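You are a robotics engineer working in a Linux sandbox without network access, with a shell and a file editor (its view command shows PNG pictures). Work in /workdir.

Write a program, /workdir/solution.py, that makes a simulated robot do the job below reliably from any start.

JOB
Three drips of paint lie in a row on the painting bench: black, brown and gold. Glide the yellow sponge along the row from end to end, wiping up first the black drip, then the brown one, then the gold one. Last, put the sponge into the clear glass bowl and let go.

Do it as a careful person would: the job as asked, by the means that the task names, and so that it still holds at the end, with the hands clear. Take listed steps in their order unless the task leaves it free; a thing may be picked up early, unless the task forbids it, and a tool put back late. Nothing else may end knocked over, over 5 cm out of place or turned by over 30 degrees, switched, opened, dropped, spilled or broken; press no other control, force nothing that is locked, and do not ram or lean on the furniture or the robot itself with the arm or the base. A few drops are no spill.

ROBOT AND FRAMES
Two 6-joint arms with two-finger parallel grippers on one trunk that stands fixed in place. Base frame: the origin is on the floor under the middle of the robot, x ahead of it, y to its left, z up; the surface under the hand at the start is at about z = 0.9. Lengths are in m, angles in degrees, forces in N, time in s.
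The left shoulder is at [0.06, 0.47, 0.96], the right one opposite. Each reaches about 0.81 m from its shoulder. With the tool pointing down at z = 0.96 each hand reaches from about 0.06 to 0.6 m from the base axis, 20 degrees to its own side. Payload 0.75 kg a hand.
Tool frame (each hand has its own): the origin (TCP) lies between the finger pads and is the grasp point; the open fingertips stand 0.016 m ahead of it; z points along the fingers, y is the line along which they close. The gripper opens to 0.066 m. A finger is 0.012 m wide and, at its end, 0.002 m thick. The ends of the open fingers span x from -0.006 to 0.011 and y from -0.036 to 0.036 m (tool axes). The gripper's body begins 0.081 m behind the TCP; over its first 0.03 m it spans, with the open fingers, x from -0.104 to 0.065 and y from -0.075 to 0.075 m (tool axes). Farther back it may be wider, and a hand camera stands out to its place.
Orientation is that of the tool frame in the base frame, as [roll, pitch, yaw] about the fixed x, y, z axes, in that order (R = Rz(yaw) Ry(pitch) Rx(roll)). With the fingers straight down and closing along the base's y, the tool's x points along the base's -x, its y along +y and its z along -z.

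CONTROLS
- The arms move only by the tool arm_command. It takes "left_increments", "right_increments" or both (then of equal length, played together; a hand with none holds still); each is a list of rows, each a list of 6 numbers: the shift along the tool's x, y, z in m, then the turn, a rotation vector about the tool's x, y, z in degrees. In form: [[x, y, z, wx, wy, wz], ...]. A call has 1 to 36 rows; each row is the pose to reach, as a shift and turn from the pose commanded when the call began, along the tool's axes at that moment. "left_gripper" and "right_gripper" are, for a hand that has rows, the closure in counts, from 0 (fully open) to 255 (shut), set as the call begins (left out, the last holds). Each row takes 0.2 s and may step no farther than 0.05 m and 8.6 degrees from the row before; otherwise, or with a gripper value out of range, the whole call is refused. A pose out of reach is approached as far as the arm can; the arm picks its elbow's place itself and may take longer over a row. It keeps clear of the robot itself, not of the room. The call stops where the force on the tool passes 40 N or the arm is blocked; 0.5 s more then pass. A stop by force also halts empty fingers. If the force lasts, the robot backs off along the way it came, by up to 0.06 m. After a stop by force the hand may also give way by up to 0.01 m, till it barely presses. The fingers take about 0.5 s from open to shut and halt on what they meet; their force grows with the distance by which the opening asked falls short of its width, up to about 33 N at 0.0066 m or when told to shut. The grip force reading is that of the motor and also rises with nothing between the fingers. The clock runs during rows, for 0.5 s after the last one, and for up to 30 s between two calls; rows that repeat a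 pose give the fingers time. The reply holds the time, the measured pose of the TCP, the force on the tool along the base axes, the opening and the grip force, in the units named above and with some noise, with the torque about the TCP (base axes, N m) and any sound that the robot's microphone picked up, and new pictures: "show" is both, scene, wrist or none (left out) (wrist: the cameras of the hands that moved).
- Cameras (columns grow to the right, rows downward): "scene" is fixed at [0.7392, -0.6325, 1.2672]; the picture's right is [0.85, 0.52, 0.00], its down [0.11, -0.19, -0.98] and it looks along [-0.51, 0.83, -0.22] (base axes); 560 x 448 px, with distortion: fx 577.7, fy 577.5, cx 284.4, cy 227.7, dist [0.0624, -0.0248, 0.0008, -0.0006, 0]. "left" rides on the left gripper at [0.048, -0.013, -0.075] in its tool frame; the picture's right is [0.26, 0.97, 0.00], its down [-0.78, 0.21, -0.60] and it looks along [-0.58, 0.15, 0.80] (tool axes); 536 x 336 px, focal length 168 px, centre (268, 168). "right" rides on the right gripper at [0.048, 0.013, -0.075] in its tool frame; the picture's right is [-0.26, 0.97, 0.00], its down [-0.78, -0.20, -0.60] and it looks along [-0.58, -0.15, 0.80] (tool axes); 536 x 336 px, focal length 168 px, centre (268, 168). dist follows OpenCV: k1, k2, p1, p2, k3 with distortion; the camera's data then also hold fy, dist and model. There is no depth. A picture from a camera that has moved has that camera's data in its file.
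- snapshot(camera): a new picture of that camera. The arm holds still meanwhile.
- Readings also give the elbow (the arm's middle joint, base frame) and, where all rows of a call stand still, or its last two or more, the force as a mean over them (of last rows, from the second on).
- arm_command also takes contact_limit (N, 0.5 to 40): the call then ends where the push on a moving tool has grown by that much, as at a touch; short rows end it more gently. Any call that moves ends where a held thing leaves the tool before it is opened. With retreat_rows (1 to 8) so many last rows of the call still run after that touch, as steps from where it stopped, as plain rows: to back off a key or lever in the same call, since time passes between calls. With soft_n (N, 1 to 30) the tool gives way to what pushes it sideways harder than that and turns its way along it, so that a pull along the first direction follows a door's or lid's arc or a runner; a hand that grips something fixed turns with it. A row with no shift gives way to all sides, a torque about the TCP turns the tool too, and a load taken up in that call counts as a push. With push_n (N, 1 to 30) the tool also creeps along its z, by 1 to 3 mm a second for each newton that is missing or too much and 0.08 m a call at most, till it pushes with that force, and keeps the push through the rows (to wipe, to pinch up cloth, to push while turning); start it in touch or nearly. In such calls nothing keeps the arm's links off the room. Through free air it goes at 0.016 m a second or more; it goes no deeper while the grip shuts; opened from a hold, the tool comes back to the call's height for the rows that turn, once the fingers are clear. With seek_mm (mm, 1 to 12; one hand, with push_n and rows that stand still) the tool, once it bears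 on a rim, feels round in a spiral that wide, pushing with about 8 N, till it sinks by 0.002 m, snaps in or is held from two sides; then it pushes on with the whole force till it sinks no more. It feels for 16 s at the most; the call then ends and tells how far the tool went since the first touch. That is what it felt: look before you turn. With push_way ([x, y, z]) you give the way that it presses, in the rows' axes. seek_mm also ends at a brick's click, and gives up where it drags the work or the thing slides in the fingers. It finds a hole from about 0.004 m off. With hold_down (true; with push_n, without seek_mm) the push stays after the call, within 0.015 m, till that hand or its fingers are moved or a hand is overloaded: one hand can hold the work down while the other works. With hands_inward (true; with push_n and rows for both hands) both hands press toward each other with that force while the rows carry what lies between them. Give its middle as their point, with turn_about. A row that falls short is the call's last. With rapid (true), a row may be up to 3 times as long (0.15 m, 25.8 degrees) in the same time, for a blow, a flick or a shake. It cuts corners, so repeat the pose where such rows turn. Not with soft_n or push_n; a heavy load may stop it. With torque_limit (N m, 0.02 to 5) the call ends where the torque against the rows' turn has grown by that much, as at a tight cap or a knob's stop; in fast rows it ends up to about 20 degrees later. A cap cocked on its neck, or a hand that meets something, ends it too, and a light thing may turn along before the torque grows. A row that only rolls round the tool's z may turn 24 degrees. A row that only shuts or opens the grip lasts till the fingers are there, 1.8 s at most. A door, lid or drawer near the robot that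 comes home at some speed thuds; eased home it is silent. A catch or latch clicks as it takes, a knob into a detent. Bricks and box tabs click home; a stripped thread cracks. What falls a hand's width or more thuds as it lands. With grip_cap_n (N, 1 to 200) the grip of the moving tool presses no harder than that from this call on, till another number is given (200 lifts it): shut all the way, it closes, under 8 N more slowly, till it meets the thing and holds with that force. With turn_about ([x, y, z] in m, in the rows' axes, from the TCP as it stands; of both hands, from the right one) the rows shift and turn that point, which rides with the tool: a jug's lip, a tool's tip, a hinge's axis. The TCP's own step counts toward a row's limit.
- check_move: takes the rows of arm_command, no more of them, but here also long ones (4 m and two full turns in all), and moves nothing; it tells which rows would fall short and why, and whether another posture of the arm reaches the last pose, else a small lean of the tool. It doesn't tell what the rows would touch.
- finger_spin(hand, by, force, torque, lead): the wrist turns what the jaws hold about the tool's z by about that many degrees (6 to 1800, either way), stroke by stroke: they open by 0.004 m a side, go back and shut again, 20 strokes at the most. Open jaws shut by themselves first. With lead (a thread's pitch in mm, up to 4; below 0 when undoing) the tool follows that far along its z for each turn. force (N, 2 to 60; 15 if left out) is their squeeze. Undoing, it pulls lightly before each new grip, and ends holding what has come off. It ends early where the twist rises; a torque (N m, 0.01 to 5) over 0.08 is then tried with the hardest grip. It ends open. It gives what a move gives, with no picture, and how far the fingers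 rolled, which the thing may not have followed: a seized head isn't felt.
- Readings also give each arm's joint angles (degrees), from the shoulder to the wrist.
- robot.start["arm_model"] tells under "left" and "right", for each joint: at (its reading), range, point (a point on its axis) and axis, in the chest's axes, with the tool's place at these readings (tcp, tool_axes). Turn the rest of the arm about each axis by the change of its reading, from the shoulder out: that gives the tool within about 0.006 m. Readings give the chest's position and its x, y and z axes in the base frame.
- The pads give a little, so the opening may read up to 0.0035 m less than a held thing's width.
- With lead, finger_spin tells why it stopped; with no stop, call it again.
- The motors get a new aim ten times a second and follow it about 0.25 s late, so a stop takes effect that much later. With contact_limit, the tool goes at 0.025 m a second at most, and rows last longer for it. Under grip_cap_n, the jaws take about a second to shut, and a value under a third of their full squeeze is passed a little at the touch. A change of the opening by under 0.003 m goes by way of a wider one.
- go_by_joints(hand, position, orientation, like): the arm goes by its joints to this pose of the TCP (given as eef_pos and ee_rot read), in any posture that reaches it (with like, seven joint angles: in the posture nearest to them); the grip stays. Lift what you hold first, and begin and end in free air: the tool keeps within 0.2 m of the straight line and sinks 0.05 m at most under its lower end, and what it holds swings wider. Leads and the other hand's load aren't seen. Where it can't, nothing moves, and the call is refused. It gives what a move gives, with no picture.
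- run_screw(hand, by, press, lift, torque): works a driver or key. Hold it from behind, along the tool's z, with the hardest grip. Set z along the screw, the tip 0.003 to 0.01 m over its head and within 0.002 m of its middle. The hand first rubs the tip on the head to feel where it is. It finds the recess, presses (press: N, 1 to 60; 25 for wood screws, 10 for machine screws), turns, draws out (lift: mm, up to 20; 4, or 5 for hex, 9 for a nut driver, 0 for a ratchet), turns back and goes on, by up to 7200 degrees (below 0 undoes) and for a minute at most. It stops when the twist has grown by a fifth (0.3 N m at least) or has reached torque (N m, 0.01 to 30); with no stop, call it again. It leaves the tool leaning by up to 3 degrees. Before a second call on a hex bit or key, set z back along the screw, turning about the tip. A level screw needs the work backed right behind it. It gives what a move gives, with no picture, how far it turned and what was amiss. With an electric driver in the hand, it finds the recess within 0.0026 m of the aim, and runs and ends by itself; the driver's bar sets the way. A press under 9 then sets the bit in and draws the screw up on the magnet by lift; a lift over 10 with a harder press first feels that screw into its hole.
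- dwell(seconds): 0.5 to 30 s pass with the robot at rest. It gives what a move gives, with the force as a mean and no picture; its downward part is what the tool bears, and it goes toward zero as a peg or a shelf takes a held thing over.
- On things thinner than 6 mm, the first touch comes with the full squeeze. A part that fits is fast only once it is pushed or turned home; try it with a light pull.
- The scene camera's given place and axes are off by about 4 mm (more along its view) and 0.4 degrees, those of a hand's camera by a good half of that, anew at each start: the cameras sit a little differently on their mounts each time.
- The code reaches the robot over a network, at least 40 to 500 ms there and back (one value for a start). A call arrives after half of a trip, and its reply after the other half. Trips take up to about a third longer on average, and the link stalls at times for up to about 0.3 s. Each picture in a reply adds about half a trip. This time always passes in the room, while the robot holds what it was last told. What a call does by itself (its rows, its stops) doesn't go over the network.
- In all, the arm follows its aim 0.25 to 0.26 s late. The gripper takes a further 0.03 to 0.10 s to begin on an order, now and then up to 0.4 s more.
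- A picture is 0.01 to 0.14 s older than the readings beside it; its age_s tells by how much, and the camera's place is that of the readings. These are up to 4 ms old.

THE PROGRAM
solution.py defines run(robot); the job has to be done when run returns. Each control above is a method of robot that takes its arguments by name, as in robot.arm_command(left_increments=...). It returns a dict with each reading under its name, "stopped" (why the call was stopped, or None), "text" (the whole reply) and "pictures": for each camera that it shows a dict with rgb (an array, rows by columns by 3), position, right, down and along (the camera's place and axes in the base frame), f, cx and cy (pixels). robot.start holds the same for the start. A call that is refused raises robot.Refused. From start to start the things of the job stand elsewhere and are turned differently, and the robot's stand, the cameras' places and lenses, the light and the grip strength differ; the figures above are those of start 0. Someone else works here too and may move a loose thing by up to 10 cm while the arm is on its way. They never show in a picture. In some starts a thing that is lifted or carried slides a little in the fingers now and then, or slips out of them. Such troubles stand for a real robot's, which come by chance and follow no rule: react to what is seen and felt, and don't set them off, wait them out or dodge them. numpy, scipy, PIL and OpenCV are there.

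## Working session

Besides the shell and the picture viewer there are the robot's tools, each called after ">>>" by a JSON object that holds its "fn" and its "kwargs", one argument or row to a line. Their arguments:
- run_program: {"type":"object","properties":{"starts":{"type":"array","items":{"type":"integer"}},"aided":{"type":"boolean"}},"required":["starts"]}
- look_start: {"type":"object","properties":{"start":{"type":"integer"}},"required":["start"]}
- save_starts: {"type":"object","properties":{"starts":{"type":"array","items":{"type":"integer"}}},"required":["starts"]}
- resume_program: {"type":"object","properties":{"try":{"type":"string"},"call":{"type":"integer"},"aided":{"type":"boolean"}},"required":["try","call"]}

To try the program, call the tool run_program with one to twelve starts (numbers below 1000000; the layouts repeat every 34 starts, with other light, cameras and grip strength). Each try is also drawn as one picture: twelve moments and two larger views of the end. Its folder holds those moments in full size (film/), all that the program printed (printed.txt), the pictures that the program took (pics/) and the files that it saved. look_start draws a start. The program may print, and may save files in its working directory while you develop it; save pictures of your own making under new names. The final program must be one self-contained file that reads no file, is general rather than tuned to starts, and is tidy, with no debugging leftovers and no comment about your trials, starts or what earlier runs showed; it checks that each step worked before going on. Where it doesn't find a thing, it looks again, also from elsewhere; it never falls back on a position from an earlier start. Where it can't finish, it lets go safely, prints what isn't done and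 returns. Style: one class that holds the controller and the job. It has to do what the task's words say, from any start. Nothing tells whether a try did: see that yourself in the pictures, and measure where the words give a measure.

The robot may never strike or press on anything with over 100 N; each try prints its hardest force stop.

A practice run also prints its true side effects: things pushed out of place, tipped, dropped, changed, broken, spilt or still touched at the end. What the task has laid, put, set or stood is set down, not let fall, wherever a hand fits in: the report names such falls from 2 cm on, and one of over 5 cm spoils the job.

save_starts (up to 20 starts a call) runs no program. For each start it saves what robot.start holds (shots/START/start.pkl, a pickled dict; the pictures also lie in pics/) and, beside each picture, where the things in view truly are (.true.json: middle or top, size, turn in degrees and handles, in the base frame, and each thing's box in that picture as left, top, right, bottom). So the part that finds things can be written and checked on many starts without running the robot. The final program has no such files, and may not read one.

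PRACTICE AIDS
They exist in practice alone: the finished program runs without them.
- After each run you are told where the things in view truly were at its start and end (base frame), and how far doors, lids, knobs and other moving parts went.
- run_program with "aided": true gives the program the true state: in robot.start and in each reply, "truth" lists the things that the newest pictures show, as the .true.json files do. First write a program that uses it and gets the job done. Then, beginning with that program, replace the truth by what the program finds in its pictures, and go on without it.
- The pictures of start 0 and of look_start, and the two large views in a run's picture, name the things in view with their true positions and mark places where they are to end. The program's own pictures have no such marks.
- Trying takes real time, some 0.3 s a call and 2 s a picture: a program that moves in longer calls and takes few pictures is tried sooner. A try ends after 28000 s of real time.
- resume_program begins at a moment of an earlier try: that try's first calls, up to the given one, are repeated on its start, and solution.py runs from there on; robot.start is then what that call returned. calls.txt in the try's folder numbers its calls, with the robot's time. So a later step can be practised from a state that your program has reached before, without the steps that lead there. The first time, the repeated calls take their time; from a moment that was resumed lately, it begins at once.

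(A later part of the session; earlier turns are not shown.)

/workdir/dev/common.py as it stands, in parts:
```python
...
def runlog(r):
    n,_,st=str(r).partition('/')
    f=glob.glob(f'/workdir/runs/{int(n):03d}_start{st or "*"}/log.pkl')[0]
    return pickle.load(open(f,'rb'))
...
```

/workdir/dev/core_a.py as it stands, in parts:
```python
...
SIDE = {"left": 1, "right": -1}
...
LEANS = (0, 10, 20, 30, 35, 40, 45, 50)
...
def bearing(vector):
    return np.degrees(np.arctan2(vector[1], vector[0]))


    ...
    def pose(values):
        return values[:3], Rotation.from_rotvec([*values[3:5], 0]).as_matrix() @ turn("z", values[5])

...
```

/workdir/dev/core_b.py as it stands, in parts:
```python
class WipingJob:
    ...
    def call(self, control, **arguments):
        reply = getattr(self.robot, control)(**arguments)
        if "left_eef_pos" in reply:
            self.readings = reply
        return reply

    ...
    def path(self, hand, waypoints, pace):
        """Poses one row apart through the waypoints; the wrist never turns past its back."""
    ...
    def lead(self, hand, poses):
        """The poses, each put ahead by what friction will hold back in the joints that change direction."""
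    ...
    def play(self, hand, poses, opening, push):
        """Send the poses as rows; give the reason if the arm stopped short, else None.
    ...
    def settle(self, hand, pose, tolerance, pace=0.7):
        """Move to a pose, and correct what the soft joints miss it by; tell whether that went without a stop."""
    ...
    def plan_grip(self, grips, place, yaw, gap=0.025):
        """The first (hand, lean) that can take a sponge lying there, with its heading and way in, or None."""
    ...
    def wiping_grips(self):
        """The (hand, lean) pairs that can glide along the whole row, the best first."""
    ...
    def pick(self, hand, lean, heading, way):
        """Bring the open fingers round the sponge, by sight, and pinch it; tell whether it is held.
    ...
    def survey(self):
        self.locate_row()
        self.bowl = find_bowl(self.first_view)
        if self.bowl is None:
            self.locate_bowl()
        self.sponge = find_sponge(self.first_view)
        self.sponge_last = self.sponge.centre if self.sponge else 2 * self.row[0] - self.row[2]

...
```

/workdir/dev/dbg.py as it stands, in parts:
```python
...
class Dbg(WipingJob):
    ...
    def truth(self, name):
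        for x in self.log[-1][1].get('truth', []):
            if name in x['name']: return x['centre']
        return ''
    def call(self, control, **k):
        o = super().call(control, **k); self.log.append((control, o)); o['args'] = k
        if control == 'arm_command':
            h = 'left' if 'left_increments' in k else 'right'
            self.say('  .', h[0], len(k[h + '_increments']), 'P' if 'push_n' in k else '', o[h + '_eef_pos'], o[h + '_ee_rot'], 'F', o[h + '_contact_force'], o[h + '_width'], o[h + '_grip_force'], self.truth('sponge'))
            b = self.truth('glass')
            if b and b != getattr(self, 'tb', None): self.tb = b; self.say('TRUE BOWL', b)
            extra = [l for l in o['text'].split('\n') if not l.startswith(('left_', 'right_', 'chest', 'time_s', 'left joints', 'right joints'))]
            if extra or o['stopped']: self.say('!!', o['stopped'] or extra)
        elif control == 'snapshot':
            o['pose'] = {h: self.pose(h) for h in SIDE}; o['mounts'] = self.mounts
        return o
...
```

```bash
cd /workdir/dev; for s in 1 2 6 9 26 29 3 5 7 8; do echo "== $s"; ./tr 20 $s 0 999 | grep -E '!!|overlap|pick |note_slide|glide|clean|lower_into|in_bowl' | sed 's/overlap (view,view) -> /o/; s/note_slide (view) ->/sl/; s/stopped in row/stop/; s/: the held thing left the tool.*/ LEFT/; s/ hand)/)/; s/; the commanded.*//' | cut -c1-110 | tr '\n' '|'; echo; done
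```

```text
== 1
22 !! stop 3 (left) LEFT|23 !! stop 2 (left) LEFT|24 !! stop 2 (left) LEFT|25 pick (left,40,40.598,-1) -> True |27 !! stop 3 (left) LEFT|28 !! stop 3 (left) LEFT|29 !! stop 2 (left) LEFT|30 !! stop 2 (left) LEFT|31 !! stop 2 (left) LEFT|42 glide () -> True |57 o0.613 |59 o0.733 |61 o0.788 |68 row_is_clean () -> True |87 !! stop 3 (right) LEFT|88 !! stop 2 (right) LEFT|89 pick (right,0,123.406,-1) -> True |94 sl 0.000 |97 sl -0.001 |99 sl -0.000 |102 sl 0.001 |105 lower_into_bowl () -> True |111 o0.855 |117 o0.915 |122 o0.919 |128 o0.882 |135 o0.858 |
== 2
18 !! stop 2 (left) LEFT|19 pick (left,45,40.812,-1) -> True |30 glide () -> True |32 !! stop 1 (left): the force on the tool passed its limit at 40 N (the readings are from after the stop)|33 !! ['stops so far: 1,the hardest at 40 N']|34 !! ['stops so far: 1,the hardest at 40 N']|35 !! ['stops so far: 1,the hardest at 40 N']|36 !! ['stops so far: 1,the hardest at 40 N']|37 !! ['stops so far: 1,the hardest at 40 N']|38 !! ['stops so far: 1,the hardest at 40 N']|39 !! ['stops so far: 1,the hardest at 40 N']|40 !! ['stops so far: 1,the hardest at 40 N']|41 !! ['stops so far: 1,the hardest at 40 N']|42 !! ['stops so far: 1,the hardest at 40 N']|44 !! ['stops so far: 1,the hardest at 40 N']|45 !! ['stops so far: 1,the hardest at 40 N']|46 o0.607 |47 !! ['stops so far: 1,the hardest at 40 N']|48 o0.753 |49 !! ['stops so far: 1,the hardest at 40 N']|50 o0.644 |51 !! ['stops so far: 1,the hardest at 40 N']|52 !! ['stops so far: 1,the hardest at 40 N']|53 !! ['stops so far: 1,the hardest at 40 N']|54 row_is_clean () -> True |55 !! ['stops so far: 1,the hardest at 40 N']|56 !! ['stops so far: 1,the hardest at 40 N']|58 !! ['stops so far: 1,the hardest at 40 N']|59 !! ['stops so far: 1,the hardest at 40 N']|61 !!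 ['stops so far: 1,the hardest at 40 N']|62 !! ['stops so far: 1,the hardest at 40 N']|63 !! ['stops so far: 1,the hardest at 40 N']|64 !! ['stops so far: 1,the hardest at 40 N']|65 !! ['stops so far: 1,the hardest at 40 N']|66 !! ['stops so far: 1,the hardest at 40 N']|68 !! ['stops so far: 1,the hardest at 40 N']|69 !! ['stops so far: 1,the hardest at 40 N']|70 !! ['stops so far: 1,the hardest at 40 N']|71 !! stop 2 (right) LEFT|72 !! stop 3 (right) LEFT|73 !! stop 3 (right) LEFT|74 !! ['stops so far: 1,the hardest at 40 N']|74 pick (right,0,104.098,-1) -> True |76 !! stop 1 (right) LEFT|77 !! ['stops so far: 1,the hardest at 40 N']|78 !! stop 4 (right) LEFT|79 !! stop 3 (right) LEFT|80 !! stop 3 (right) LEFT|81 !! stop 3 (right) LEFT|82 !! stop 3 (right) LEFT|83 !! stop 3 (right) LEFT|84 !! stop 3 (right) LEFT|85 !! stop 3 (right) LEFT|86 !! stop 3 (right) LEFT|87 !! stop 2 (right) LEFT|88 !! stop 3 (right) LEFT|89 !! stop 3 (right) LEFT|89 lower_into_bowl () -> False |90 !! stop 3 (right) LEFT|91 !! stop 2 (right) LEFT|92 !! stop 2 (right) LEFT|93 !! stop 1 (right) LEFT|94 !! stop 1 (right) LEFT|95 !! stop 1 (right) LEFT|96 !! stop 1 (right) LEFT|97 !! stop 1 (right) LEFT|98 !! stop 1 (right) LEFT|99 !! stop 1 (right) LEFT|100 !! stop 1 (right) LEFT|101 !! stop 1 (right) LEFT|102 !! stop 1 (right) LEFT|103 !! stop 1 (right) LEFT|104 !! ['stops so far: 1,the hardest at 40 N']|105 !! stop 1 (right) LEFT|106 !! ['stops so far: 1,the hardest at 40 N']|107 !! ['stops so far: 1,the hardest at 40 N']|108 !! ['stops so far: 1,the hardest at 40 N']|109 !! ['stops so far: 1,the hardest at 40 N']|110 !! ['stops so far: 1,the hardest at 40 N']|111 !! ['stops so far: 1,the hardest at 40 N']|113 !! ['stops so far: 1,the hardest at 40 N']|114 o0.855 |115 !! ['stops so far: 1,the hardest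 at 40 N']|116 !! ['stops so far: 1,the hardest at 40 N']|118 !! ['stops so far: 1,the hardest at 40 N']|119 o0.752 |120 !! ['stops so far: 1,the hardest at 40 N']|121 o0.834 |122 !! ['stops so far: 1,the hardest at 40 N']|123 o0.612 |124 !! ['stops so far: 1,the hardest at 40 N']|125 !! ['stops so far: 1,the hardest at 40 N']|126 !! ['stops so far: 1,the hardest at 40 N']|129 !! ['stops so far: 1,the hardest at 40 N']|130 !! ['stops so far: 1,the hardest at 40 N']|132 !! ['stops so far: 1,the hardest at 40 N']|133 !! ['stops so far: 1,the hardest at 40 N']|135 !! ['stops so far: 1,the hardest at 40 N']|136 !! ['stops so far: 1,the hardest at 40 N']|138 !! ['stops so far: 1,the hardest at 40 N']|139 !! ['stops so far: 1,the hardest at 40 N']|140 !! ['stops so far: 1,the hardest at 40 N']|141 !! ['stops so far: 1,the hardest at 40 N']|142 !! ['stops so far: 1,the hardest at 40 N']|143 !! ['stops so far: 1,the hardest at 40 N']|145 !! ['stops so far: 1,the hardest at 40 N']|146 !! ['stops so far: 1,the hardest at 40 N']|147 !! stop 2 (right) LEFT|148 !! stop 4 (right) LEFT|149 !! stop 3 (right) LEFT|150 !! stop 3 (right) LEFT|150 pick (right,0,93.600,-1) -> True |152 !! stop 4 (right) LEFT|153 !! stop 1 (right) LEFT|154 !! ['stops so far: 1,the hardest at 40 N']|155 !! stop 1 (right) LEFT|156 !! stop 2 (right) LEFT|157 !! stop 3 (right) LEFT|158 !! stop 9 (right) LEFT|159 !! stop 3 (right) LEFT|160 !! stop 3 (right) LEFT|161 !! stop 5 (right) LEFT|162 !! stop 1 (right) LEFT|163 !! ['stops so far: 1,the hardest at 40 N']|164 !! ['stops so far: 1,the hardest at 40 N']|165 sl -0.001 |166 !! ['stops so far: 1,the hardest at 40 N']|167 !! ['stops so far: 1,the hardest at 40 N']|168 sl -0.000 |169 !! ['stops so far: 1,the hardest at 40 N']|170 !! ['stops so far: 1,the hardest at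 40 N']|171 sl 0.000 |172 !! ['stops so far: 1,the hardest at 40 N']|173 !! ['stops so far: 1,the hardest at 40 N']|174 !! ['stops so far: 1,the hardest at 40 N']|174 lower_into_bowl () -> True |175 !! ['stops so far: 1,the hardest at 40 N']|176 !! ['stops so far: 1,the hardest at 40 N']|177 !! ['stops so far: 1,the hardest at 40 N']|179 !! ['stops so far: 1,the hardest at 40 N']|180 o0.839 |181 !! ['stops so far: 1,the hardest at 40 N']|182 o0.790 |183 !! ['stops so far: 1,the hardest at 40 N']|184 o0.819 |185 sponge_in_bowl (right) -> True |186 !! ['stops so far: 1,the hardest at 40 N']|187 !! ['stops so far: 1,the hardest at 40 N']|188 !! ['stops so far: 1,the hardest at 40 N']|
== 6
18 !! stop 3 (left) LEFT|19 pick (left,0,308.018,1) -> True |32 o0.812 |34 o0.793 |36 o0.806 |56 !! stop 4 (right) LEFT|57 pick (right,40,103.717,-1) -> True |69 glide () -> True |83 o0.664 |85 o0.772 |87 o0.796 |91 row_is_clean () -> True |107 !! stop 4 (right) LEFT|108 pick (right,0,12.076,-1) -> True |113 sl -0.001 |116 sl -0.000 |119 sl -0.000 |122 lower_into_bowl () -> True |128 o0.788 |130 o0.782 |132 o0.710 |133 sponge_in_bowl (right) -> True |
== 9
18 !! stop 2 (right) LEFT|19 !! stop 2 (right) LEFT|20 !! stop 3 (right) LEFT|21 !! stop 3 (right) LEFT|21 pick (right,40,61.530,1) -> True |27 !! stop 1 (right) LEFT|28 !! stop 1 (right) LEFT|30 !! stop 6 (right) LEFT|31 !! stop 4 (right) LEFT|32 !! stop 2 (right) LEFT|33 !! stop 2 (right) LEFT|34 !! stop 3 (right) LEFT|35 !! stop 1 (right) LEFT|36 !! stop 2 (right) LEFT|37 !! stop 2 (right) LEFT|38 !! stop 1 (right) LEFT|39 !! stop 2 (right) LEFT|40 !! stop 3 (right) LEFT|41 !! stop 2 (right) LEFT|42 !! stop 2 (right) LEFT|43 !! stop 2 (right) LEFT|44 !! stop 2 (right) LEFT|45 !! stop 3 (right) LEFT|45 glide () -> False |46 !! stop 2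 (right) LEFT|47 !! stop 2 (right) LEFT|48 !! stop 3 (right) LEFT|49 !! stop 2 (right) LEFT|50 !! stop 2 (right) LEFT|51 !! stop 2 (right) LEFT|52 !! stop 3 (right) LEFT|53 !! stop 3 (right) LEFT|54 !! stop 2 (right) LEFT|55 !! stop 2 (right) LEFT|56 !! stop 2 (right) LEFT|57 !! stop 2 (right) LEFT|58 !! stop 2 (right) LEFT|59 !! stop 2 (right) LEFT|60 !! stop 3 (right) LEFT|61 !! stop 2 (right) LEFT|70 o0.592 |72 o0.720 |74 o0.800 |94 !! stop 2 (right) LEFT|95 !! stop 2 (right) LEFT|96 !! stop 2 (right) LEFT|97 !! stop 3 (right) LEFT|97 pick (right,40,86.308,1) -> True |100 !! stop 2 (right) LEFT|101 !! stop 2 (right) LEFT|102 !! stop 2 (right) LEFT|103 !! stop 2 (right) LEFT|104 !! stop 1 (right) LEFT|105 !! stop 1 (right) LEFT|106 !! stop 1 (right) LEFT|107 !! stop 1 (right) LEFT|111 !! stop 1 (right): the force on the tool passed its limit at 40 N (the readings are from after the stop)|112 !! ['stops so far: 1,the hardest at 40 N']|113 !! ['stops so far: 1,the hardest at 40 N']|114 !! ['stops so far: 1,the hardest at 40 N']|115 !! ['stops so far: 1,the hardest at 40 N']|116 !! ['stops so far: 1,the hardest at 40 N']|117 !! ['stops so far: 1,the hardest at 40 N']|117 glide () -> True |118 !! ['stops so far: 1,the hardest at 40 N']|119 !! ['stops so far: 1,the hardest at 40 N']|120 !! ['stops so far: 1,the hardest at 40 N']|121 !! ['stops so far: 1,the hardest at 40 N']|122 !! ['stops so far: 1,the hardest at 40 N']|123 !! ['stops so far: 1,the hardest at 40 N']|124 !! ['stops so far: 1,the hardest at 40 N']|125 !! ['stops so far: 1,the hardest at 40 N']|126 !! ['stops so far: 1,the hardest at 40 N']|127 !! ['stops so far: 1,the hardest at 40 N']|129 !! ['stops so far: 1,the hardest at 40 N']|130 o0.709 |131 !! ['stops so far: 1,the hardest at 40 N']|132 o0.825 |133 !!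 ['stops so far: 1,the hardest at 40 N']|134 o0.814 |135 !! ['stops so far: 1,the hardest at 40 N']|136 !! ['stops so far: 1,the hardest at 40 N']|137 !! ['stops so far: 1,the hardest at 40 N']|138 !! ['stops so far: 1,the hardest at 40 N']|139 row_is_clean () -> True |140 !! ['stops so far: 1,the hardest at 40 N']|141 !! ['stops so far: 1,the hardest at 40 N']|142 !! ['stops so far: 1,the hardest at 40 N']|144 !! ['stops so far: 1,the hardest at 40 N']|145 !! ['stops so far: 1,the hardest at 40 N']|147 !! ['stops so far: 1,the hardest at 40 N']|148 !! ['stops so far: 1,the hardest at 40 N']|149 !! ['stops so far: 1,the hardest at 40 N']|150 !! ['stops so far: 1,the hardest at 40 N']|151 !! ['stops so far: 1,the hardest at 40 N']|152 !! ['stops so far: 1,the hardest at 40 N']|154 !! ['stops so far: 1,the hardest at 40 N']|155 !! ['stops so far: 1,the hardest at 40 N']|156 !! stop 3 (right) LEFT|157 !! stop 2 (right) LEFT|158 !! stop 2 (right) LEFT|159 !! stop 4 (right) LEFT|159 pick (right,0,139.751,-1) -> True |161 !! ['stops so far: 1,the hardest at 40 N']|162 !! ['stops so far: 1,the hardest at 40 N']|163 !! ['stops so far: 1,the hardest at 40 N']|164 sl -0.002 |165 !! ['stops so far: 1,the hardest at 40 N']|166 !! ['stops so far: 1,the hardest at 40 N']|167 sl 0.001 |168 !! ['stops so far: 1,the hardest at 40 N']|169 sl -0.000 |170 !! ['stops so far: 1,the hardest at 40 N']|171 !! ['stops so far: 1,the hardest at 40 N']|172 sl 0.000 |173 !! ['stops so far: 1,the hardest at 40 N']|174 !! ['stops so far: 1,the hardest at 40 N']|175 !! ['stops so far: 1,the hardest at 40 N']|175 lower_into_bowl () -> True |176 !! ['stops so far: 1,the hardest at 40 N']|177 !! ['stops so far: 1,the hardest at 40 N']|178 !! ['stops so far: 1,the hardest at 40 N']|180 !! ['stops so far: 1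,the hardest at 40 N']|181 o0.805 |182 !! ['stops so far: 1,the hardest at 40 N']|183 o0.809 |184 !! ['stops so far: 1,the hardest at 40 N']|185 o0.775 |186 sponge_in_bowl (right) -> True |187 !! ['stops so far: 1,the hardest at 40 N']|188 !! ['stops so far: 1,the hardest at 40 N']|189 !! ['stops so far: 1,the hardest at 40 N']|
== 26
19 pick (left,0,334.754,1) -> True |32 o0.895 |38 o0.804 |40 o0.842 |42 o0.581 |63 pick (right,50,57.091,1) -> True |75 glide () -> True |89 o0.608 |91 o0.736 |93 o0.758 |97 row_is_clean () -> True |113 !! stop 2 (right) LEFT|114 !! stop 2 (right) LEFT|115 !! stop 2 (right) LEFT|116 !! stop 2 (right) LEFT|116 pick (right,0,0.722,-1) -> True |121 sl -0.002 |124 sl 0.000 |126 sl 0.000 |129 sl 0.000 |131 sl 0.000 |134 lower_into_bowl () -> True |140 o0.822 |142 o0.783 |144 o0.759 |145 sponge_in_bowl (right) -> True |
== 29
34 !! stop 4 (left) LEFT|35 pick (left,45,349.532,1) -> True |47 glide () -> True |62 o0.591 |64 o0.725 |66 o0.778 |73 row_is_clean () -> True |91 pick (right,0,98.122,1) -> True |96 sl -0.001 |99 sl -0.000 |101 sl 0.001 |104 sl -0.000 |107 lower_into_bowl () -> True |113 o0.736 |115 o0.779 |117 o0.826 |118 sponge_in_bowl (right) -> True |
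== 3
18 pick (left,20,-106.724,1) -> True |30 glide () -> True |45 o0.717 |47 o0.807 |49 o0.763 |53 row_is_clean () -> True |57 pick (right,0,128.307,-1) -> False |74 pick (right,10,109.879,-1) -> True |79 sl -0.002 |82 sl -0.000 |84 sl -0.000 |87 sl 0.001 |90 lower_into_bowl () -> True |96 o0.791 |98 o0.777 |100 o0.704 |101 sponge_in_bowl (right) -> True |
== 5
18 pick (left,40,302.883,1) -> True |30 glide () -> True |32 !! stop 2 (left): the force on the tool passed its limit at 40 N (the readings are from after the stop)|33 !! stop 1 (left): the force on the tool passed its limit at 40 N (the readings are from after the stop)|34 !! ['stops so far: 2,the hardest at 40 N']|35 !! ['stops so far: 2,the hardest at 40 N']|36 !! ['stops so far: 2,the hardest at 40 N']|37 !! ['stops so far: 2,the hardest at 40 N']|38 !! ['stops so far: 2,the hardest at 40 N']|39 !! ['stops so far: 2,the hardest at 40 N']|40 !! ['stops so far: 2,the hardest at 40 N']|41 !! ['stops so far: 2,the hardest at 40 N']|42 !! ['stops so far: 2,the hardest at 40 N']|43 !! ['stops so far: 2,the hardest at 40 N']|44 !! ['stops so far: 2,the hardest at 40 N']|45 !! ['stops so far: 2,the hardest at 40 N']|47 !! ['stops so far: 2,the hardest at 40 N']|48 !! ['stops so far: 2,the hardest at 40 N']|49 o0.587 |50 !! ['stops so far: 2,the hardest at 40 N']|51 o0.739 |52 !! ['stops so far: 2,the hardest at 40 N']|53 o0.793 |54 !! ['stops so far: 2,the hardest at 40 N']|55 !! ['stops so far: 2,the hardest at 40 N']|56 !! ['stops so far: 2,the hardest at 40 N']|57 row_is_clean () -> True |58 !! ['stops so far: 2,the hardest at 40 N']|59 !! ['stops so far: 2,the hardest at 40 N']|60 !! ['stops so far: 2,the hardest at 40 N']|62 !! ['stops so far: 2,the hardest at 40 N']|63 !! ['stops so far: 2,the hardest at 40 N']|65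 !! ['stops so far: 2,the hardest at 40 N']|66 !! ['stops so far: 2,the hardest at 40 N']|67 !! ['stops so far: 2,the hardest at 40 N']|68 !! ['stops so far: 2,the hardest at 40 N']|69 !! ['stops so far: 2,the hardest at 40 N']|70 !! ['stops so far: 2,the hardest at 40 N']|72 !! ['stops so far: 2,the hardest at 40 N']|73 !! ['stops so far: 2,the hardest at 40 N']|74 !! ['stops so far: 2,the hardest at 40 N']|74 pick (right,0,133.725,-1) -> True |76 !! ['stops so far: 2,the hardest at 40 N']|77 !! ['stops so far: 2,the hardest at 40 N']|78 !! ['stops so far: 2,the hardest at 40 N']|79 sl -0.001 |80 !! ['stops so far: 2,the hardest at 40 N']|81 !! ['stops so far: 2,the hardest at 40 N']|82 sl 0.000 |83 !! ['stops so far: 2,the hardest at 40 N']|84 !! ['stops so far: 2,the hardest at 40 N']|85 sl 0.000 |86 !! ['stops so far: 2,the hardest at 40 N']|87 !! ['stops so far: 2,the hardest at 40 N']|88 !! ['stops so far: 2,the hardest at 40 N']|88 lower_into_bowl () -> True |89 !! ['stops so far: 2,the hardest at 40 N']|90 !! ['stops so far: 2,the hardest at 40 N']|91 !! ['stops so far: 2,the hardest at 40 N']|93 !! ['stops so far: 2,the hardest at 40 N']|94 o0.847 |95 !! ['stops so far: 2,the hardest at 40 N']|96 o0.812 |97 !! ['stops so far: 2,the hardest at 40 N']|98 o0.771 |99 sponge_in_bowl (right) -> True |100 !! ['stops so far: 2,the hardest at 40 N']|101 !! ['stops so far: 2,the hardest at 40 N']|102 !! ['stops so far: 2,the hardest at 40 N']|
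== 7
18 pick (left,50,289.485,1) -> True |30 glide () -> True |45 o0.414 |47 o0.627 |49 o0.772 |53 row_is_clean () -> True |72 pick (right,0,126.328,-1) -> True |77 sl -0.001 |80 sl 0.000 |82 sl -0.000 |85 sl 0.001 |88 lower_into_bowl () -> True |95 o0.803 |97 o0.859 |103 o0.896 |108 o0.835 |110 o0.849 |112 o0.734 |113 sponge_in_bowl (right) -> True |
== 8
18 !! stop 2 (left) LEFT|19 pick (left,20,285.332,1) -> True |22 !! stop 3 (left) LEFT|32 glide () -> True |47 o0.734 |49 o0.788 |51 o0.805 |55 row_is_clean () -> True |72 !! stop 4 (right) LEFT|73 pick (right,0,127.549,-1) -> True |78 sl -0.001 |81 sl 0.000 |83 sl 0.000 |86 sl 0.000 |89 lower_into_bowl () -> True |95 o0.763 |97 o0.813 |99 o0.824 |100 sponge_in_bowl (right) -> True |
```

```bash
cd /workdir/dev; sed -i "s/'left joints', 'right joints'/'left joints', 'right joints', 'stops so far'/" dbg.py; sed -i "s/awk -F/grep -v 'stops so far' \$f | awk -F/; s/\$2<=b' \$f/\$2<=b'/" tr; cat > t23.py <<'E'
import sys
from common import *
for a in sys.argv[1:]:
    r,ids=a.split(':'); lo,hi=map(int,ids.split('-')); L=runlog(r); out=[]
    for j in range(lo,hi+1):
        q=L[j][1]; a=q.get('args',{})
        h='left' if 'left_increments' in a else 'right' if 'right_increments' in a else None
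        if h: out.append(f"{j}:{'c%.1f'%(66*(1-a[h+'_gripper']/255)) if h+'_gripper' in a else ''}{'P' if 'push_n' in a else ''} {q[h+'_width']*1000:.1f}/{q[h+'_grip_force']} z{q[h+'_eef_pos'][2]*1000-900:.0f}{' S' if q['stopped'] else ''}")
    print(r,' | '.join(out))
E
python3 t23.py 20/1:21-36 20/1:86-93 20/2:17-23 20/2:70-90 20/2:146-166 20/9:17-34 20/9:155-163 20/26:112-120 20/6:17-22 20/5:17-22 20/7:17-22 20/3:17-22 20/8:17-24; python3 -c "
from common import *
print(runlog('20/9')[31][1]['text'])"
```

```text
20/1 21: 66.0/0.0 z29 | 22:c40.4 44.7/5.8 z29 S | 23:c40.4 43.2/10.5 z29 S | 24:c40.4 40.1/7.2 z29 S | 25:c40.4 40.4/7.8 z29 | 27: 42.6/6.8 z56 S | 28: 42.3/6.2 z55 S | 29: 44.9/5.2 z57 S | 30: 44.9/4.9 z56 S | 31: 42.2/6.1 z60 S | 32: 41.1/6.9 z146 | 33: 41.1/6.4 z156 | 34: 41.1/6.0 z55 | 35: 41.1/6.4 z43 | 36: 41.1/6.7 z34
20/1 86: 66.0/0.0 z27 | 87:c40.4 44.8/4.5 z27 S | 88:c40.4 39.8/6.5 z27 S | 89:c40.4 37.8/8.5 z27 | 91: 41.0/6.7 z148 | 92: 41.0/6.2 z152 | 93: 41.0/6.3 z151
20/2 17: 65.9/0.0 z27 | 18:c40.4 55.2/1.7 z29 S | 19:c40.4 40.4/6.9 z27 | 21: 34.9/8.0 z149 | 22: 41.6/6.2 z158 | 23: 41.6/6.3 z53
20/2 70: 66.2/0.0 z29 | 71:c40.4 55.7/2.1 z31 S | 72:c40.4 43.2/4.8 z31 S | 73:c40.4 55.1/2.3 z32 S | 74:c40.4 45.5/7.9 z29 | 76: 54.6/1.4 z29 S | 77: 54.1/2.5 z154 | 78: 45.3/4.5 z151 S | 79: 45.1/4.7 z149 S | 80: 45.7/4.1 z150 S | 81: 54.6/1.9 z154 S | 82: 45.2/4.5 z149 S | 83: 44.7/5.5 z149 S | 84: 45.1/4.6 z152 S | 85: 45.2/4.6 z148 S | 86: 45.1/4.4 z152 S | 87: 53.5/2.6 z150 S | 88: 45.5/4.1 z150 S | 89: 42.9/5.1 z147 S | 90: 43.2/5.0 z88 S
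20/2 146: 65.7/0.1 z30 | 147:c40.4 45.7/4.7 z32 S | 148:c40.4 43.4/5.0 z32 S | 149:c40.4 45.2/4.5 z33 S | 150:c40.4 44.2/6.4 z32 S | 152: 42.8/5.1 z151 S | 153: 45.3/4.6 z151 S | 154: 39.2/6.8 z151 | 155: 44.2/3.3 z147 S | 156: 44.9/4.8 z148 S | 157: 44.5/5.4 z152 S | 158: 42.8/4.7 z147 S | 159: 42.8/5.0 z141 S | 160: 42.7/5.2 z142 S | 161: 45.0/4.5 z147 S | 162: 45.2/4.0 z147 S | 163: 41.1/5.4 z156 | 164: 41.1/5.0 z156 | 166: 41.1/5.6 z137
20/9 17: 65.9/0.2 z21 | 18:c40.4 44.9/5.6 z20 S | 19:c40.4 45.3/5.4 z20 S | 20:c40.4 42.3/6.8 z20 S | 21:c40.4 42.7/6.0 z21 S | 23: 40.4/6.9 z146 | 24: 41.1/5.3 z162 | 25: 40.5/5.9 z48 | 26: 41.8/6.2 z31 | 27: 42.6/6.0 z31 S | 28: 44.1/7.6 z32 S | 29: 41.2/6.1 z27 | 30:P 43.7/8.1 z24 S | 31:P 44.9/6.0 z26 S | 32:P 44.6/5.8 z29 S | 33:P 44.6/5.2 z29 S | 34:P 42.9/6.8 z34 S
20/9 155: 65.8/0.3 z28 | 156:c40.4 42.6/5.9 z28 S | 157:c40.4 45.2/4.7 z28 S | 158:c40.4 40.9/6.4 z28 S | 159:c40.4 45.2/4.9 z28 S | 161: 40.7/5.8 z151 | 162: 40.7/5.9 z154 | 163: 40.7/5.8 z154
20/26 112: 65.7/0.1 z32 | 113:c40.4 44.8/4.9 z32 S | 114:c40.4 44.9/4.6 z32 S | 115:c40.4 44.0/7.1 z32 S | 116:c40.4 45.0/5.2 z32 S | 118: 41.1/5.3 z148 | 119: 41.1/5.3 z156 | 120: 41.1/5.7 z155
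20/6 17: 65.9/0.0 z30 | 18:c40.4 44.6/4.5 z31 S | 19:c40.4 42.3/5.4 z31 | 20: 43.3/9.2 z149 | 21: 41.4/5.7 z158 | 22: 41.4/6.0 z52
20/5 17: 65.9/0.1 z36 | 18:c40.4 41.3/6.9 z35 | 20: 41.1/6.4 z144 | 21: 41.1/6.2 z156 | 22: 41.1/5.9 z69
20/7 17: 65.9/0.1 z32 | 18:c40.4 42.1/7.9 z30 | 20: 42.0/7.4 z150 | 21: 42.0/7.6 z158 | 22: 42.0/8.0 z56
20/3 17: 66.1/0.1 z30 | 18:c40.4 40.9/6.6 z30 | 20: 40.9/5.8 z150 | 21: 40.9/5.7 z158 | 22: 40.9/5.8 z55
20/8 17: 66.2/0.1 z30 | 18:c40.4 44.6/4.7 z30 S | 19:c40.4 41.5/4.6 z31 | 21: 44.8/3.6 z152 | 22: 41.9/5.1 z153 S | 23: 39.6/5.7 z156 | 24: 40.8/5.6 z58
time_s: 38.1
left_eef_pos: [0.2785, 0.4703, 1.139]
left_ee_rot: [-179.7, 0.2, 179.9]
left_contact_force: [-0.4, -0.4, 0.1]
left_mean force: [-0.14, -0.8, -0.3]
left_wrist_torque: [0.08, -0.01, 0.03]
left_width: 0.0659
left_grip_force: 0.2
left_joint angles: [-0.4, -24.6, 0.0, 98.9, 0.3, 105.6, -0.4]
left_elbow: [-0.0119, 0.4715, 1.2547]
right_eef_pos: [0.4528, 0.1015, 0.9261]
right_ee_rot: [178.6, 38.0, -101.5]
right_contact_force: [-2.3, -2.3, 1.0]
right_mean force: [-18.11, -22.09, -0.23]
right_wrist_torque: [0.18, -0.05, -0.01]
right_width: 0.0449
right_grip_force: 6.0
right_joint angles: [50.4, 57.5, 0.0, 30.2, 21.1, 60.2, -34.0]
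right_elbow: [0.2415, -0.2504, 1.0688]
right joints allow a turn about the tool's z of: [210.0, -140.0]
chest position: [-0.0001, -0.0001, 0.9601]
chest axes: [[1.0, 0.0, 0.0], [0.0, 1.0, 0.0], [0.0, 0.0, 1.0]]
stopped in row 4 (right hand): the held thing left the tool; the commanded pose is now the measured one
```

```bash
cd /workdir/dev; ./tr 20 2 70 90 | grep -v '!!' | cut -c1-140 | head -22; python3 -c "
from common import *
L=runlog('20/2')
print([k for k in L[75][1]][:12]); print([(i,L[i][1].get('time_s')) for i in range(70,90)])"
cat > e9.py <<'E'

def EXP(j):
    j.survey(); g=j.wiping_grips()
    grip=j.plan_grip([(h,l) for l in LEANS for h in SIDE], j.sponge.centre, bearing(j.sponge.axes[:,0])); h=grip[0]
    real=j.set_jaws; j.set_jaws=lambda *a: None; j.holding=lambda: True
    j.pick(*grip); P=j.pose(h)
    def w(o): return f"{o[h+'_width']*1000:.0f}/{o[h+'_grip_force']:.0f}{'S' if o.get('stopped') else ''}"
    def raw(rows, opening=None):
        k={h+'_increments':rows}
        if opening is not None: k[h+'_gripper']=int(round(255*(1-opening/66)))
        return w(j.call('arm_command',**k))
    Z=[[0]*6]
    for steps in ([40.4],[58,52,46,40.4],[48],[34]):
        out=[raw(Z*4,s) for s in steps]+['| dwell']
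        out+=[w(j.call('dwell',seconds=0.5)) for _ in range(6)]+['| still']
        out+=[raw(Z) for _ in range(3)]+['| move']
        for _ in range(2):
            for d in ([0,0,.02],[.02,0,.02],[0,0,.02],[0,0,0.001]):
                j.play(h,j.path(h,j.lead(h,j.path(h,[(P[0]+d,P[1])],0.15)),1),None,None); out.append(w(j.readings))
        j.settle(h,P,0.002)
        print(steps,' '.join(out),j.truth('sponge')); raw(Z*4,66)
E
cat core_a.py core_b.py dbg.py e9.py > ../solution.py
```

```text
70 . r 1 [0.3911,-0.0352,0.9288] [179.9,0.7,-73.6] F [13.7,19.2,-1.1] 0.0662 0.0 [0.394,-0.041,0.916]
71 . r 4 [0.391,-0.0357,0.9312] [180.0,0.7,-73.9] F [0.1,0.4,0.7] 0.0557 2.1 [0.394,-0.042,0.918]
72 . r 4 [0.3919,-0.0347,0.9312] [-179.6,0.9,-73.5] F [9.3,11.5,4.1] 0.0432 4.8 [0.395,-0.041,0.917]
73 . r 4 [0.3905,-0.036,0.9316] [179.9,0.6,-73.6] F [-13.8,-17.9,-6.4] 0.0551 2.3 [0.393,-0.042,0.918]
74 . r 4 [0.3921,-0.0335,0.9288] [-179.7,1.1,-73.6] F [1.6,2.5,4.5] 0.0455 7.9 [0.395,-0.04,0.916]
74 pick (right,0,104.098,-1) -> True 
75 watch_scene () -> view [0.434 -0.203 0.979]
76 . r 5 [0.3916,-0.034,0.9289] [-179.8,1.0,-73.6] F [-12.4,-15.7,0.1] 0.0546 1.4 [0.394,-0.04,0.916]
77 . r 4 [0.3756,-0.0544,1.0536] [-179.6,1.3,-73.7] F [13.3,17.6,8.1] 0.0541 2.5 [0.378,-0.06,1.04]
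78 . r 13 [0.3794,-0.0641,1.0514] [-179.8,1.0,-81.5] F [-17.8,-22.7,-7.3] 0.0453 4.5 [0.381,-0.07,1.036]
79 . r 13 [0.3776,-0.0606,1.0487] [-180.0,0.9,-80.4] F [4.2,5.8,2.9] 0.0451 4.7 [0.38,-0.066,1.034]
80 . r 13 [0.3781,-0.0628,1.05] [-179.9,1.0,-80.4] F [-15.5,-21.3,-6.3] 0.0457 4.1 [0.38,-0.069,1.035]
81 . r 13 [0.3779,-0.0612,1.0535] [-179.5,1.2,-80.0] F [10.4,13.9,10.1] 0.0546 1.9 [0.38,-0.067,1.04]
81 miss [-20. 82. -0.]
82 . r 12 [0.3833,-0.0735,1.0493] [-180.0,0.8,-83.6] F [-18.7,-20.8,-6.2] 0.0452 4.5 [0.385,-0.079,1.034]
83 . r 12 [0.3841,-0.0733,1.0489] [-180.0,0.6,-84.4] F [-14.9,-18.7,-6.3] 0.0447 5.5 [0.386,-0.079,1.034]
84 . r 12 [0.3844,-0.0754,1.052] [-179.7,1.0,-84.7] F [-18.7,-22.4,-6.6] 0.0451 4.6 [0.386,-0.081,1.037]
85 . r 12 [0.386,-0.0763,1.0478] [-179.8,0.8,-85.2] F [-11.1,-14.4,-5.5] 0.0452 4.6 [0.388,-0.082,1.033]
85 miss [-94. 181. -6.]
86 . r 11 [0.3851,-0.0782,1.0516] [-179.6,0.9,-88.5] F [-17.8,-23.7,-7.1] 0.0451 4.4 [0.387,-0.084,1.037]
87 . r 11 [0.3848,-0.0784,1.05] [-179.8,0.7,-88.9] F [-14.0,-16.2,-5.4] 0.0535 2.6 [0.386,-0.084,1.036]
88 . r 11 [0.3851,-0.0808,1.0498] [-179.9,0.8,-91.1] F [-16.8,-20.7,-6.3] 0.0455 4.1 [0.386,-0.087,1.035]
['stopped', 'text', 'taken', 'truth', 'pictures', 'args', 'pose', 'mounts']
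[(70, 76.9), (71, 78.1), (72, 79.2), (73, 80.2), (74, 82.1), (75, None), (76, 83.2), (77, 85.1), (78, 86.3), (79, 87.2), (80, 88.2), (81, 89.2), (82, 90.2), (83, 91.2), (84, 92.2), (85, 93.2), (86, 94.3), (87, 95.2), (88, 96.3), (89, 97.3)]
```

>>> {"fn": "run_program", "kwargs": {
  "starts": [1,2,9],
  "aided": true
}}

```text
start 1: the program ran to its end; ended at 120 s after 107 calls; force stops 0; side effects: none; picture: runs/021_start1/film.png
truly, at the start (base frame, m): sponge middle [0.339, 0.24, 0.916]; glass test bowl middle [0.433, -0.32, 0.94], turned 168.0 degrees; kitchen scale tare button middle [0.564, -0.225, 0.919], slid to -0.0 (shut 0.0, open 0.002); blue mould plunger middle [0.59, 0.105, 0.932], turned -90.0 degrees
truly, at the end (base frame, m): sponge middle [0.347, 0.236, 0.916]; glass test bowl middle [0.433, -0.32, 0.94], turned 168.0 degrees; blue mould plunger middle [0.59, 0.105, 0.932], turned -90.0 degrees; blue mould sleeve middle [0.65, 0.21, 0.937], turned -90.0 degrees; teaspoon middle [0.605, -0.035, 0.907], turned -6.0 degrees; shower steamer middle [0.63, -0.525, 0.921], turned -90.0 degrees; kitchen scale tare button middle [0.564, -0.225, 0.919], slid to -0.0 (shut 0.0, open 0.002); shower steamer middle [0.63, -0.6, 0.921], turned -90.0 degrees; mint green paintbrush middle [0.587, 0.605, 0.904], turned -12.0 degrees; pink weighing bowl middle [0.65, -0.355, 0.926], turned -90.0 degrees; steel mixing bowl middle [0.76, 0.06, 0.941], turned -90.0 degrees
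truly, parts that move: kitchen scale tare button slides from 0 (shut) to 2 (open) mm: -0 at the start, -0 to -0 on the way, -0 at the end
[40.4] 42/6S | dwell 33/9 41/5 41/6 41/6 41/6 41/6 | still 41/6 41/6 41/6 | move 41/6 41/6 41/5 41/6 41/6 41/5 41/6 41/6 [0.346, 0.235, 0.916]
[58, 52, 46, 40.4] 61/1 52/4 50/4S 45/4S | dwell 38/8 42/6 41/6 41/6 41/6 41/7 | still 41/6 41/6 41/6 | move 41/6 41/5 41/6 41/6 41/6 41/7 41/6 41/7 [0.346, 0.235, 0.917]
[48] 52/4S | dwell 48/5 48/5 48/5 48/5 48/5 48/5 | still 48/5 48/6 48/5 | move 48/5 48/5 48/5 48/4 48/5 48/5 48/4 48/5 [0.347, 0.235, 0.917]
[34] 39/7S | dwell 38/7 37/6 32/11 32/10 33/9 32/9 | still 32/10 39/6 34/9S | move 36/8S 38/7S 36/7S 36/7S 36/8S 36/7S 36/8S 36/7S [0.347, 0.236, 0.917]

start 2: the program ran to its end; ended at 105 s after 101 calls; force stops 0; side effects: sponge is still touched; picture: runs/021_start2/film.png
truly, at the start (base frame, m): sponge middle [0.49, 0.38, 0.916]; glass test bowl middle [0.43, -0.193, 0.94], turned 24.0 degrees; blue mould plunger middle [0.64, 0.155, 0.932], turned -90.0 degrees; shower steamer middle [0.68, -0.475, 0.921], turned -90.0 degrees
truly, at the end (base frame, m): sponge middle [0.494, 0.376, 0.916]; glass test bowl middle [0.43, -0.193, 0.94], turned 24.0 degrees; blue mould sleeve middle [0.7, 0.26, 0.937], turned -90.0 degrees; blue mould plunger middle [0.64, 0.155, 0.932], turned -90.0 degrees; mint green paintbrush middle [0.637, 0.655, 0.904], turned -12.0 degrees; sprayed paper towel middle [0.762, 0.568, 0.918], its own corners [[0.652, 0.579, 0.915], [0.726, 0.464, 0.915], [0.872, 0.557, 0.918], [0.798, 0.673, 0.919]], 100% lying open; half-painted bath bomb middle [0.766, 0.572, 0.936], turned -90.0 degrees; turntable plate middle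 [0.772, 0.571, 0.916], turned to 0.0 degrees (shut 0.0, open 360.0); teaspoon middle [0.655, 0.015, 0.907], turned -6.0 degrees; black paint cup middle [0.744, 0.721, 0.919], turned -90.0 degrees; blotting paper towel middle [0.719, 0.749, 0.9], its own corners [[0.605, 0.825, 0.9], [0.605, 0.675, 0.9], [0.833, 0.674, 0.9], [0.833, 0.824, 0.9]], 100% lying open
truly, parts that move: turntable plate turns from 0 (shut) to 360 (open) degrees: 0 at the start, 0 to 0 on the way, 0 at the end
[40.4] 55/2S | dwell 55/2 43/6 41/6 41/6 41/6 41/6 | still 41/6 41/6 41/6 | move 41/6 41/6 41/6 41/6 41/6 41/6 41/6 42/6 [0.494, 0.375, 0.917]
[58, 52, 46, 40.4] 62/1 56/2S 48/4S 43/6S | dwell 41/6 41/6 42/7 42/6 42/6 42/6 | still 42/6 42/6 42/6 | move 42/5 42/5 42/5 42/5 42/5 42/6 42/6 42/6 [0.494, 0.375, 0.917]
[48] 47/4S | dwell 50/4 49/5 49/5 49/4 49/5 49/4 | still 49/4 49/4 49/4 | move 48/4 48/4 48/4 48/4 48/4 48/4 48/4 48/5 [0.495, 0.376, 0.916]
[34] 37/7S | dwell 36/8 36/7 36/8 36/7 36/8 36/8 | still 36/7 36/8 36/8 | move 36/8 36/7 36/7 36/7 36/7 36/6 36/7 35/7 [0.495, 0.376, 0.917]

start 9: the program ran to its end; ended at 123 s after 106 calls; force stops 0; side effects: none; picture: runs/021_start9/film.png
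truly, at the start (base frame, m): sponge middle [0.285, 0.113, 0.916]; glass test bowl middle [0.331, -0.284, 0.94], turned 150.0 degrees; kitchen scale tare button middle [0.564, -0.275, 0.919], slid to -0.0 (shut 0.0, open 0.002); mint green paintbrush middle [0.587, 0.555, 0.904], turned -12.0 degrees; teaspoon middle [0.605, -0.085, 0.907], turned -6.0 degrees; kitchen scale middle [0.65, -0.22, 0.909], turned -90.0 degrees; blue mould plunger middle [0.59, 0.055, 0.932], turned -90.0 degrees
truly, at the end (base frame, m): sponge middle [0.295, 0.109, 0.916]; glass test bowl middle [0.331, -0.284, 0.94], turned 150.0 degrees; blue mould plunger middle [0.59, 0.055, 0.932], turned -90.0 degrees; blue mould sleeve middle [0.65, 0.16, 0.937], turned -90.0 degrees; teaspoon middle [0.605, -0.085, 0.907], turned -6.0 degrees; kitchen scale tare button middle [0.564, -0.275, 0.919], slid to -0.0 (shut 0.0, open 0.002); shower steamer middle [0.63, -0.575, 0.921], turned -90.0 degrees; pink weighing bowl middle [0.65, -0.405, 0.926], turned -90.0 degrees
truly, parts that move: kitchen scale tare button slides from 0 (shut) to 2 (open) mm: -0 at the start, -0 to -0 on the way, -0 at the end
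[40.4] 45/6S | dwell 45/5 42/5 37/8 45/5 42/6 37/8 | still 43/6S 42/6S 45/5S | move 42/10S 42/6S 42/6S 42/6S 38/13S 42/6S 43/6S 45/4S [0.295, 0.109, 0.916]
[58, 52, 46, 40.4] 58/2 52/4S 48/4S 43/8S | dwell 41/7 41/7 41/7 41/6 41/6 41/7 | still 41/6 41/7 41/6 | move 40/4 45/5S 43/9S 42/6S 42/6S 42/6S 45/5S 40/6S [0.295, 0.108, 0.917]
[48] 52/4S | dwell 52/4 49/4 49/4 49/5 49/5 49/4 | still 49/5 49/4 49/5 | move 49/4 49/4 49/4 49/4 49/4 49/5 49/4 49/4 [0.294, 0.109, 0.916]
[34] 38/7S | dwell 38/7 32/10 33/9 28/13 36/7 32/9 | still 32/9 32/9S 38/10S | move 38/6S 39/8S 39/6S 39/7S 39/6S 38/7S 39/6S 38/8S [0.295, 0.109, 0.917]
```

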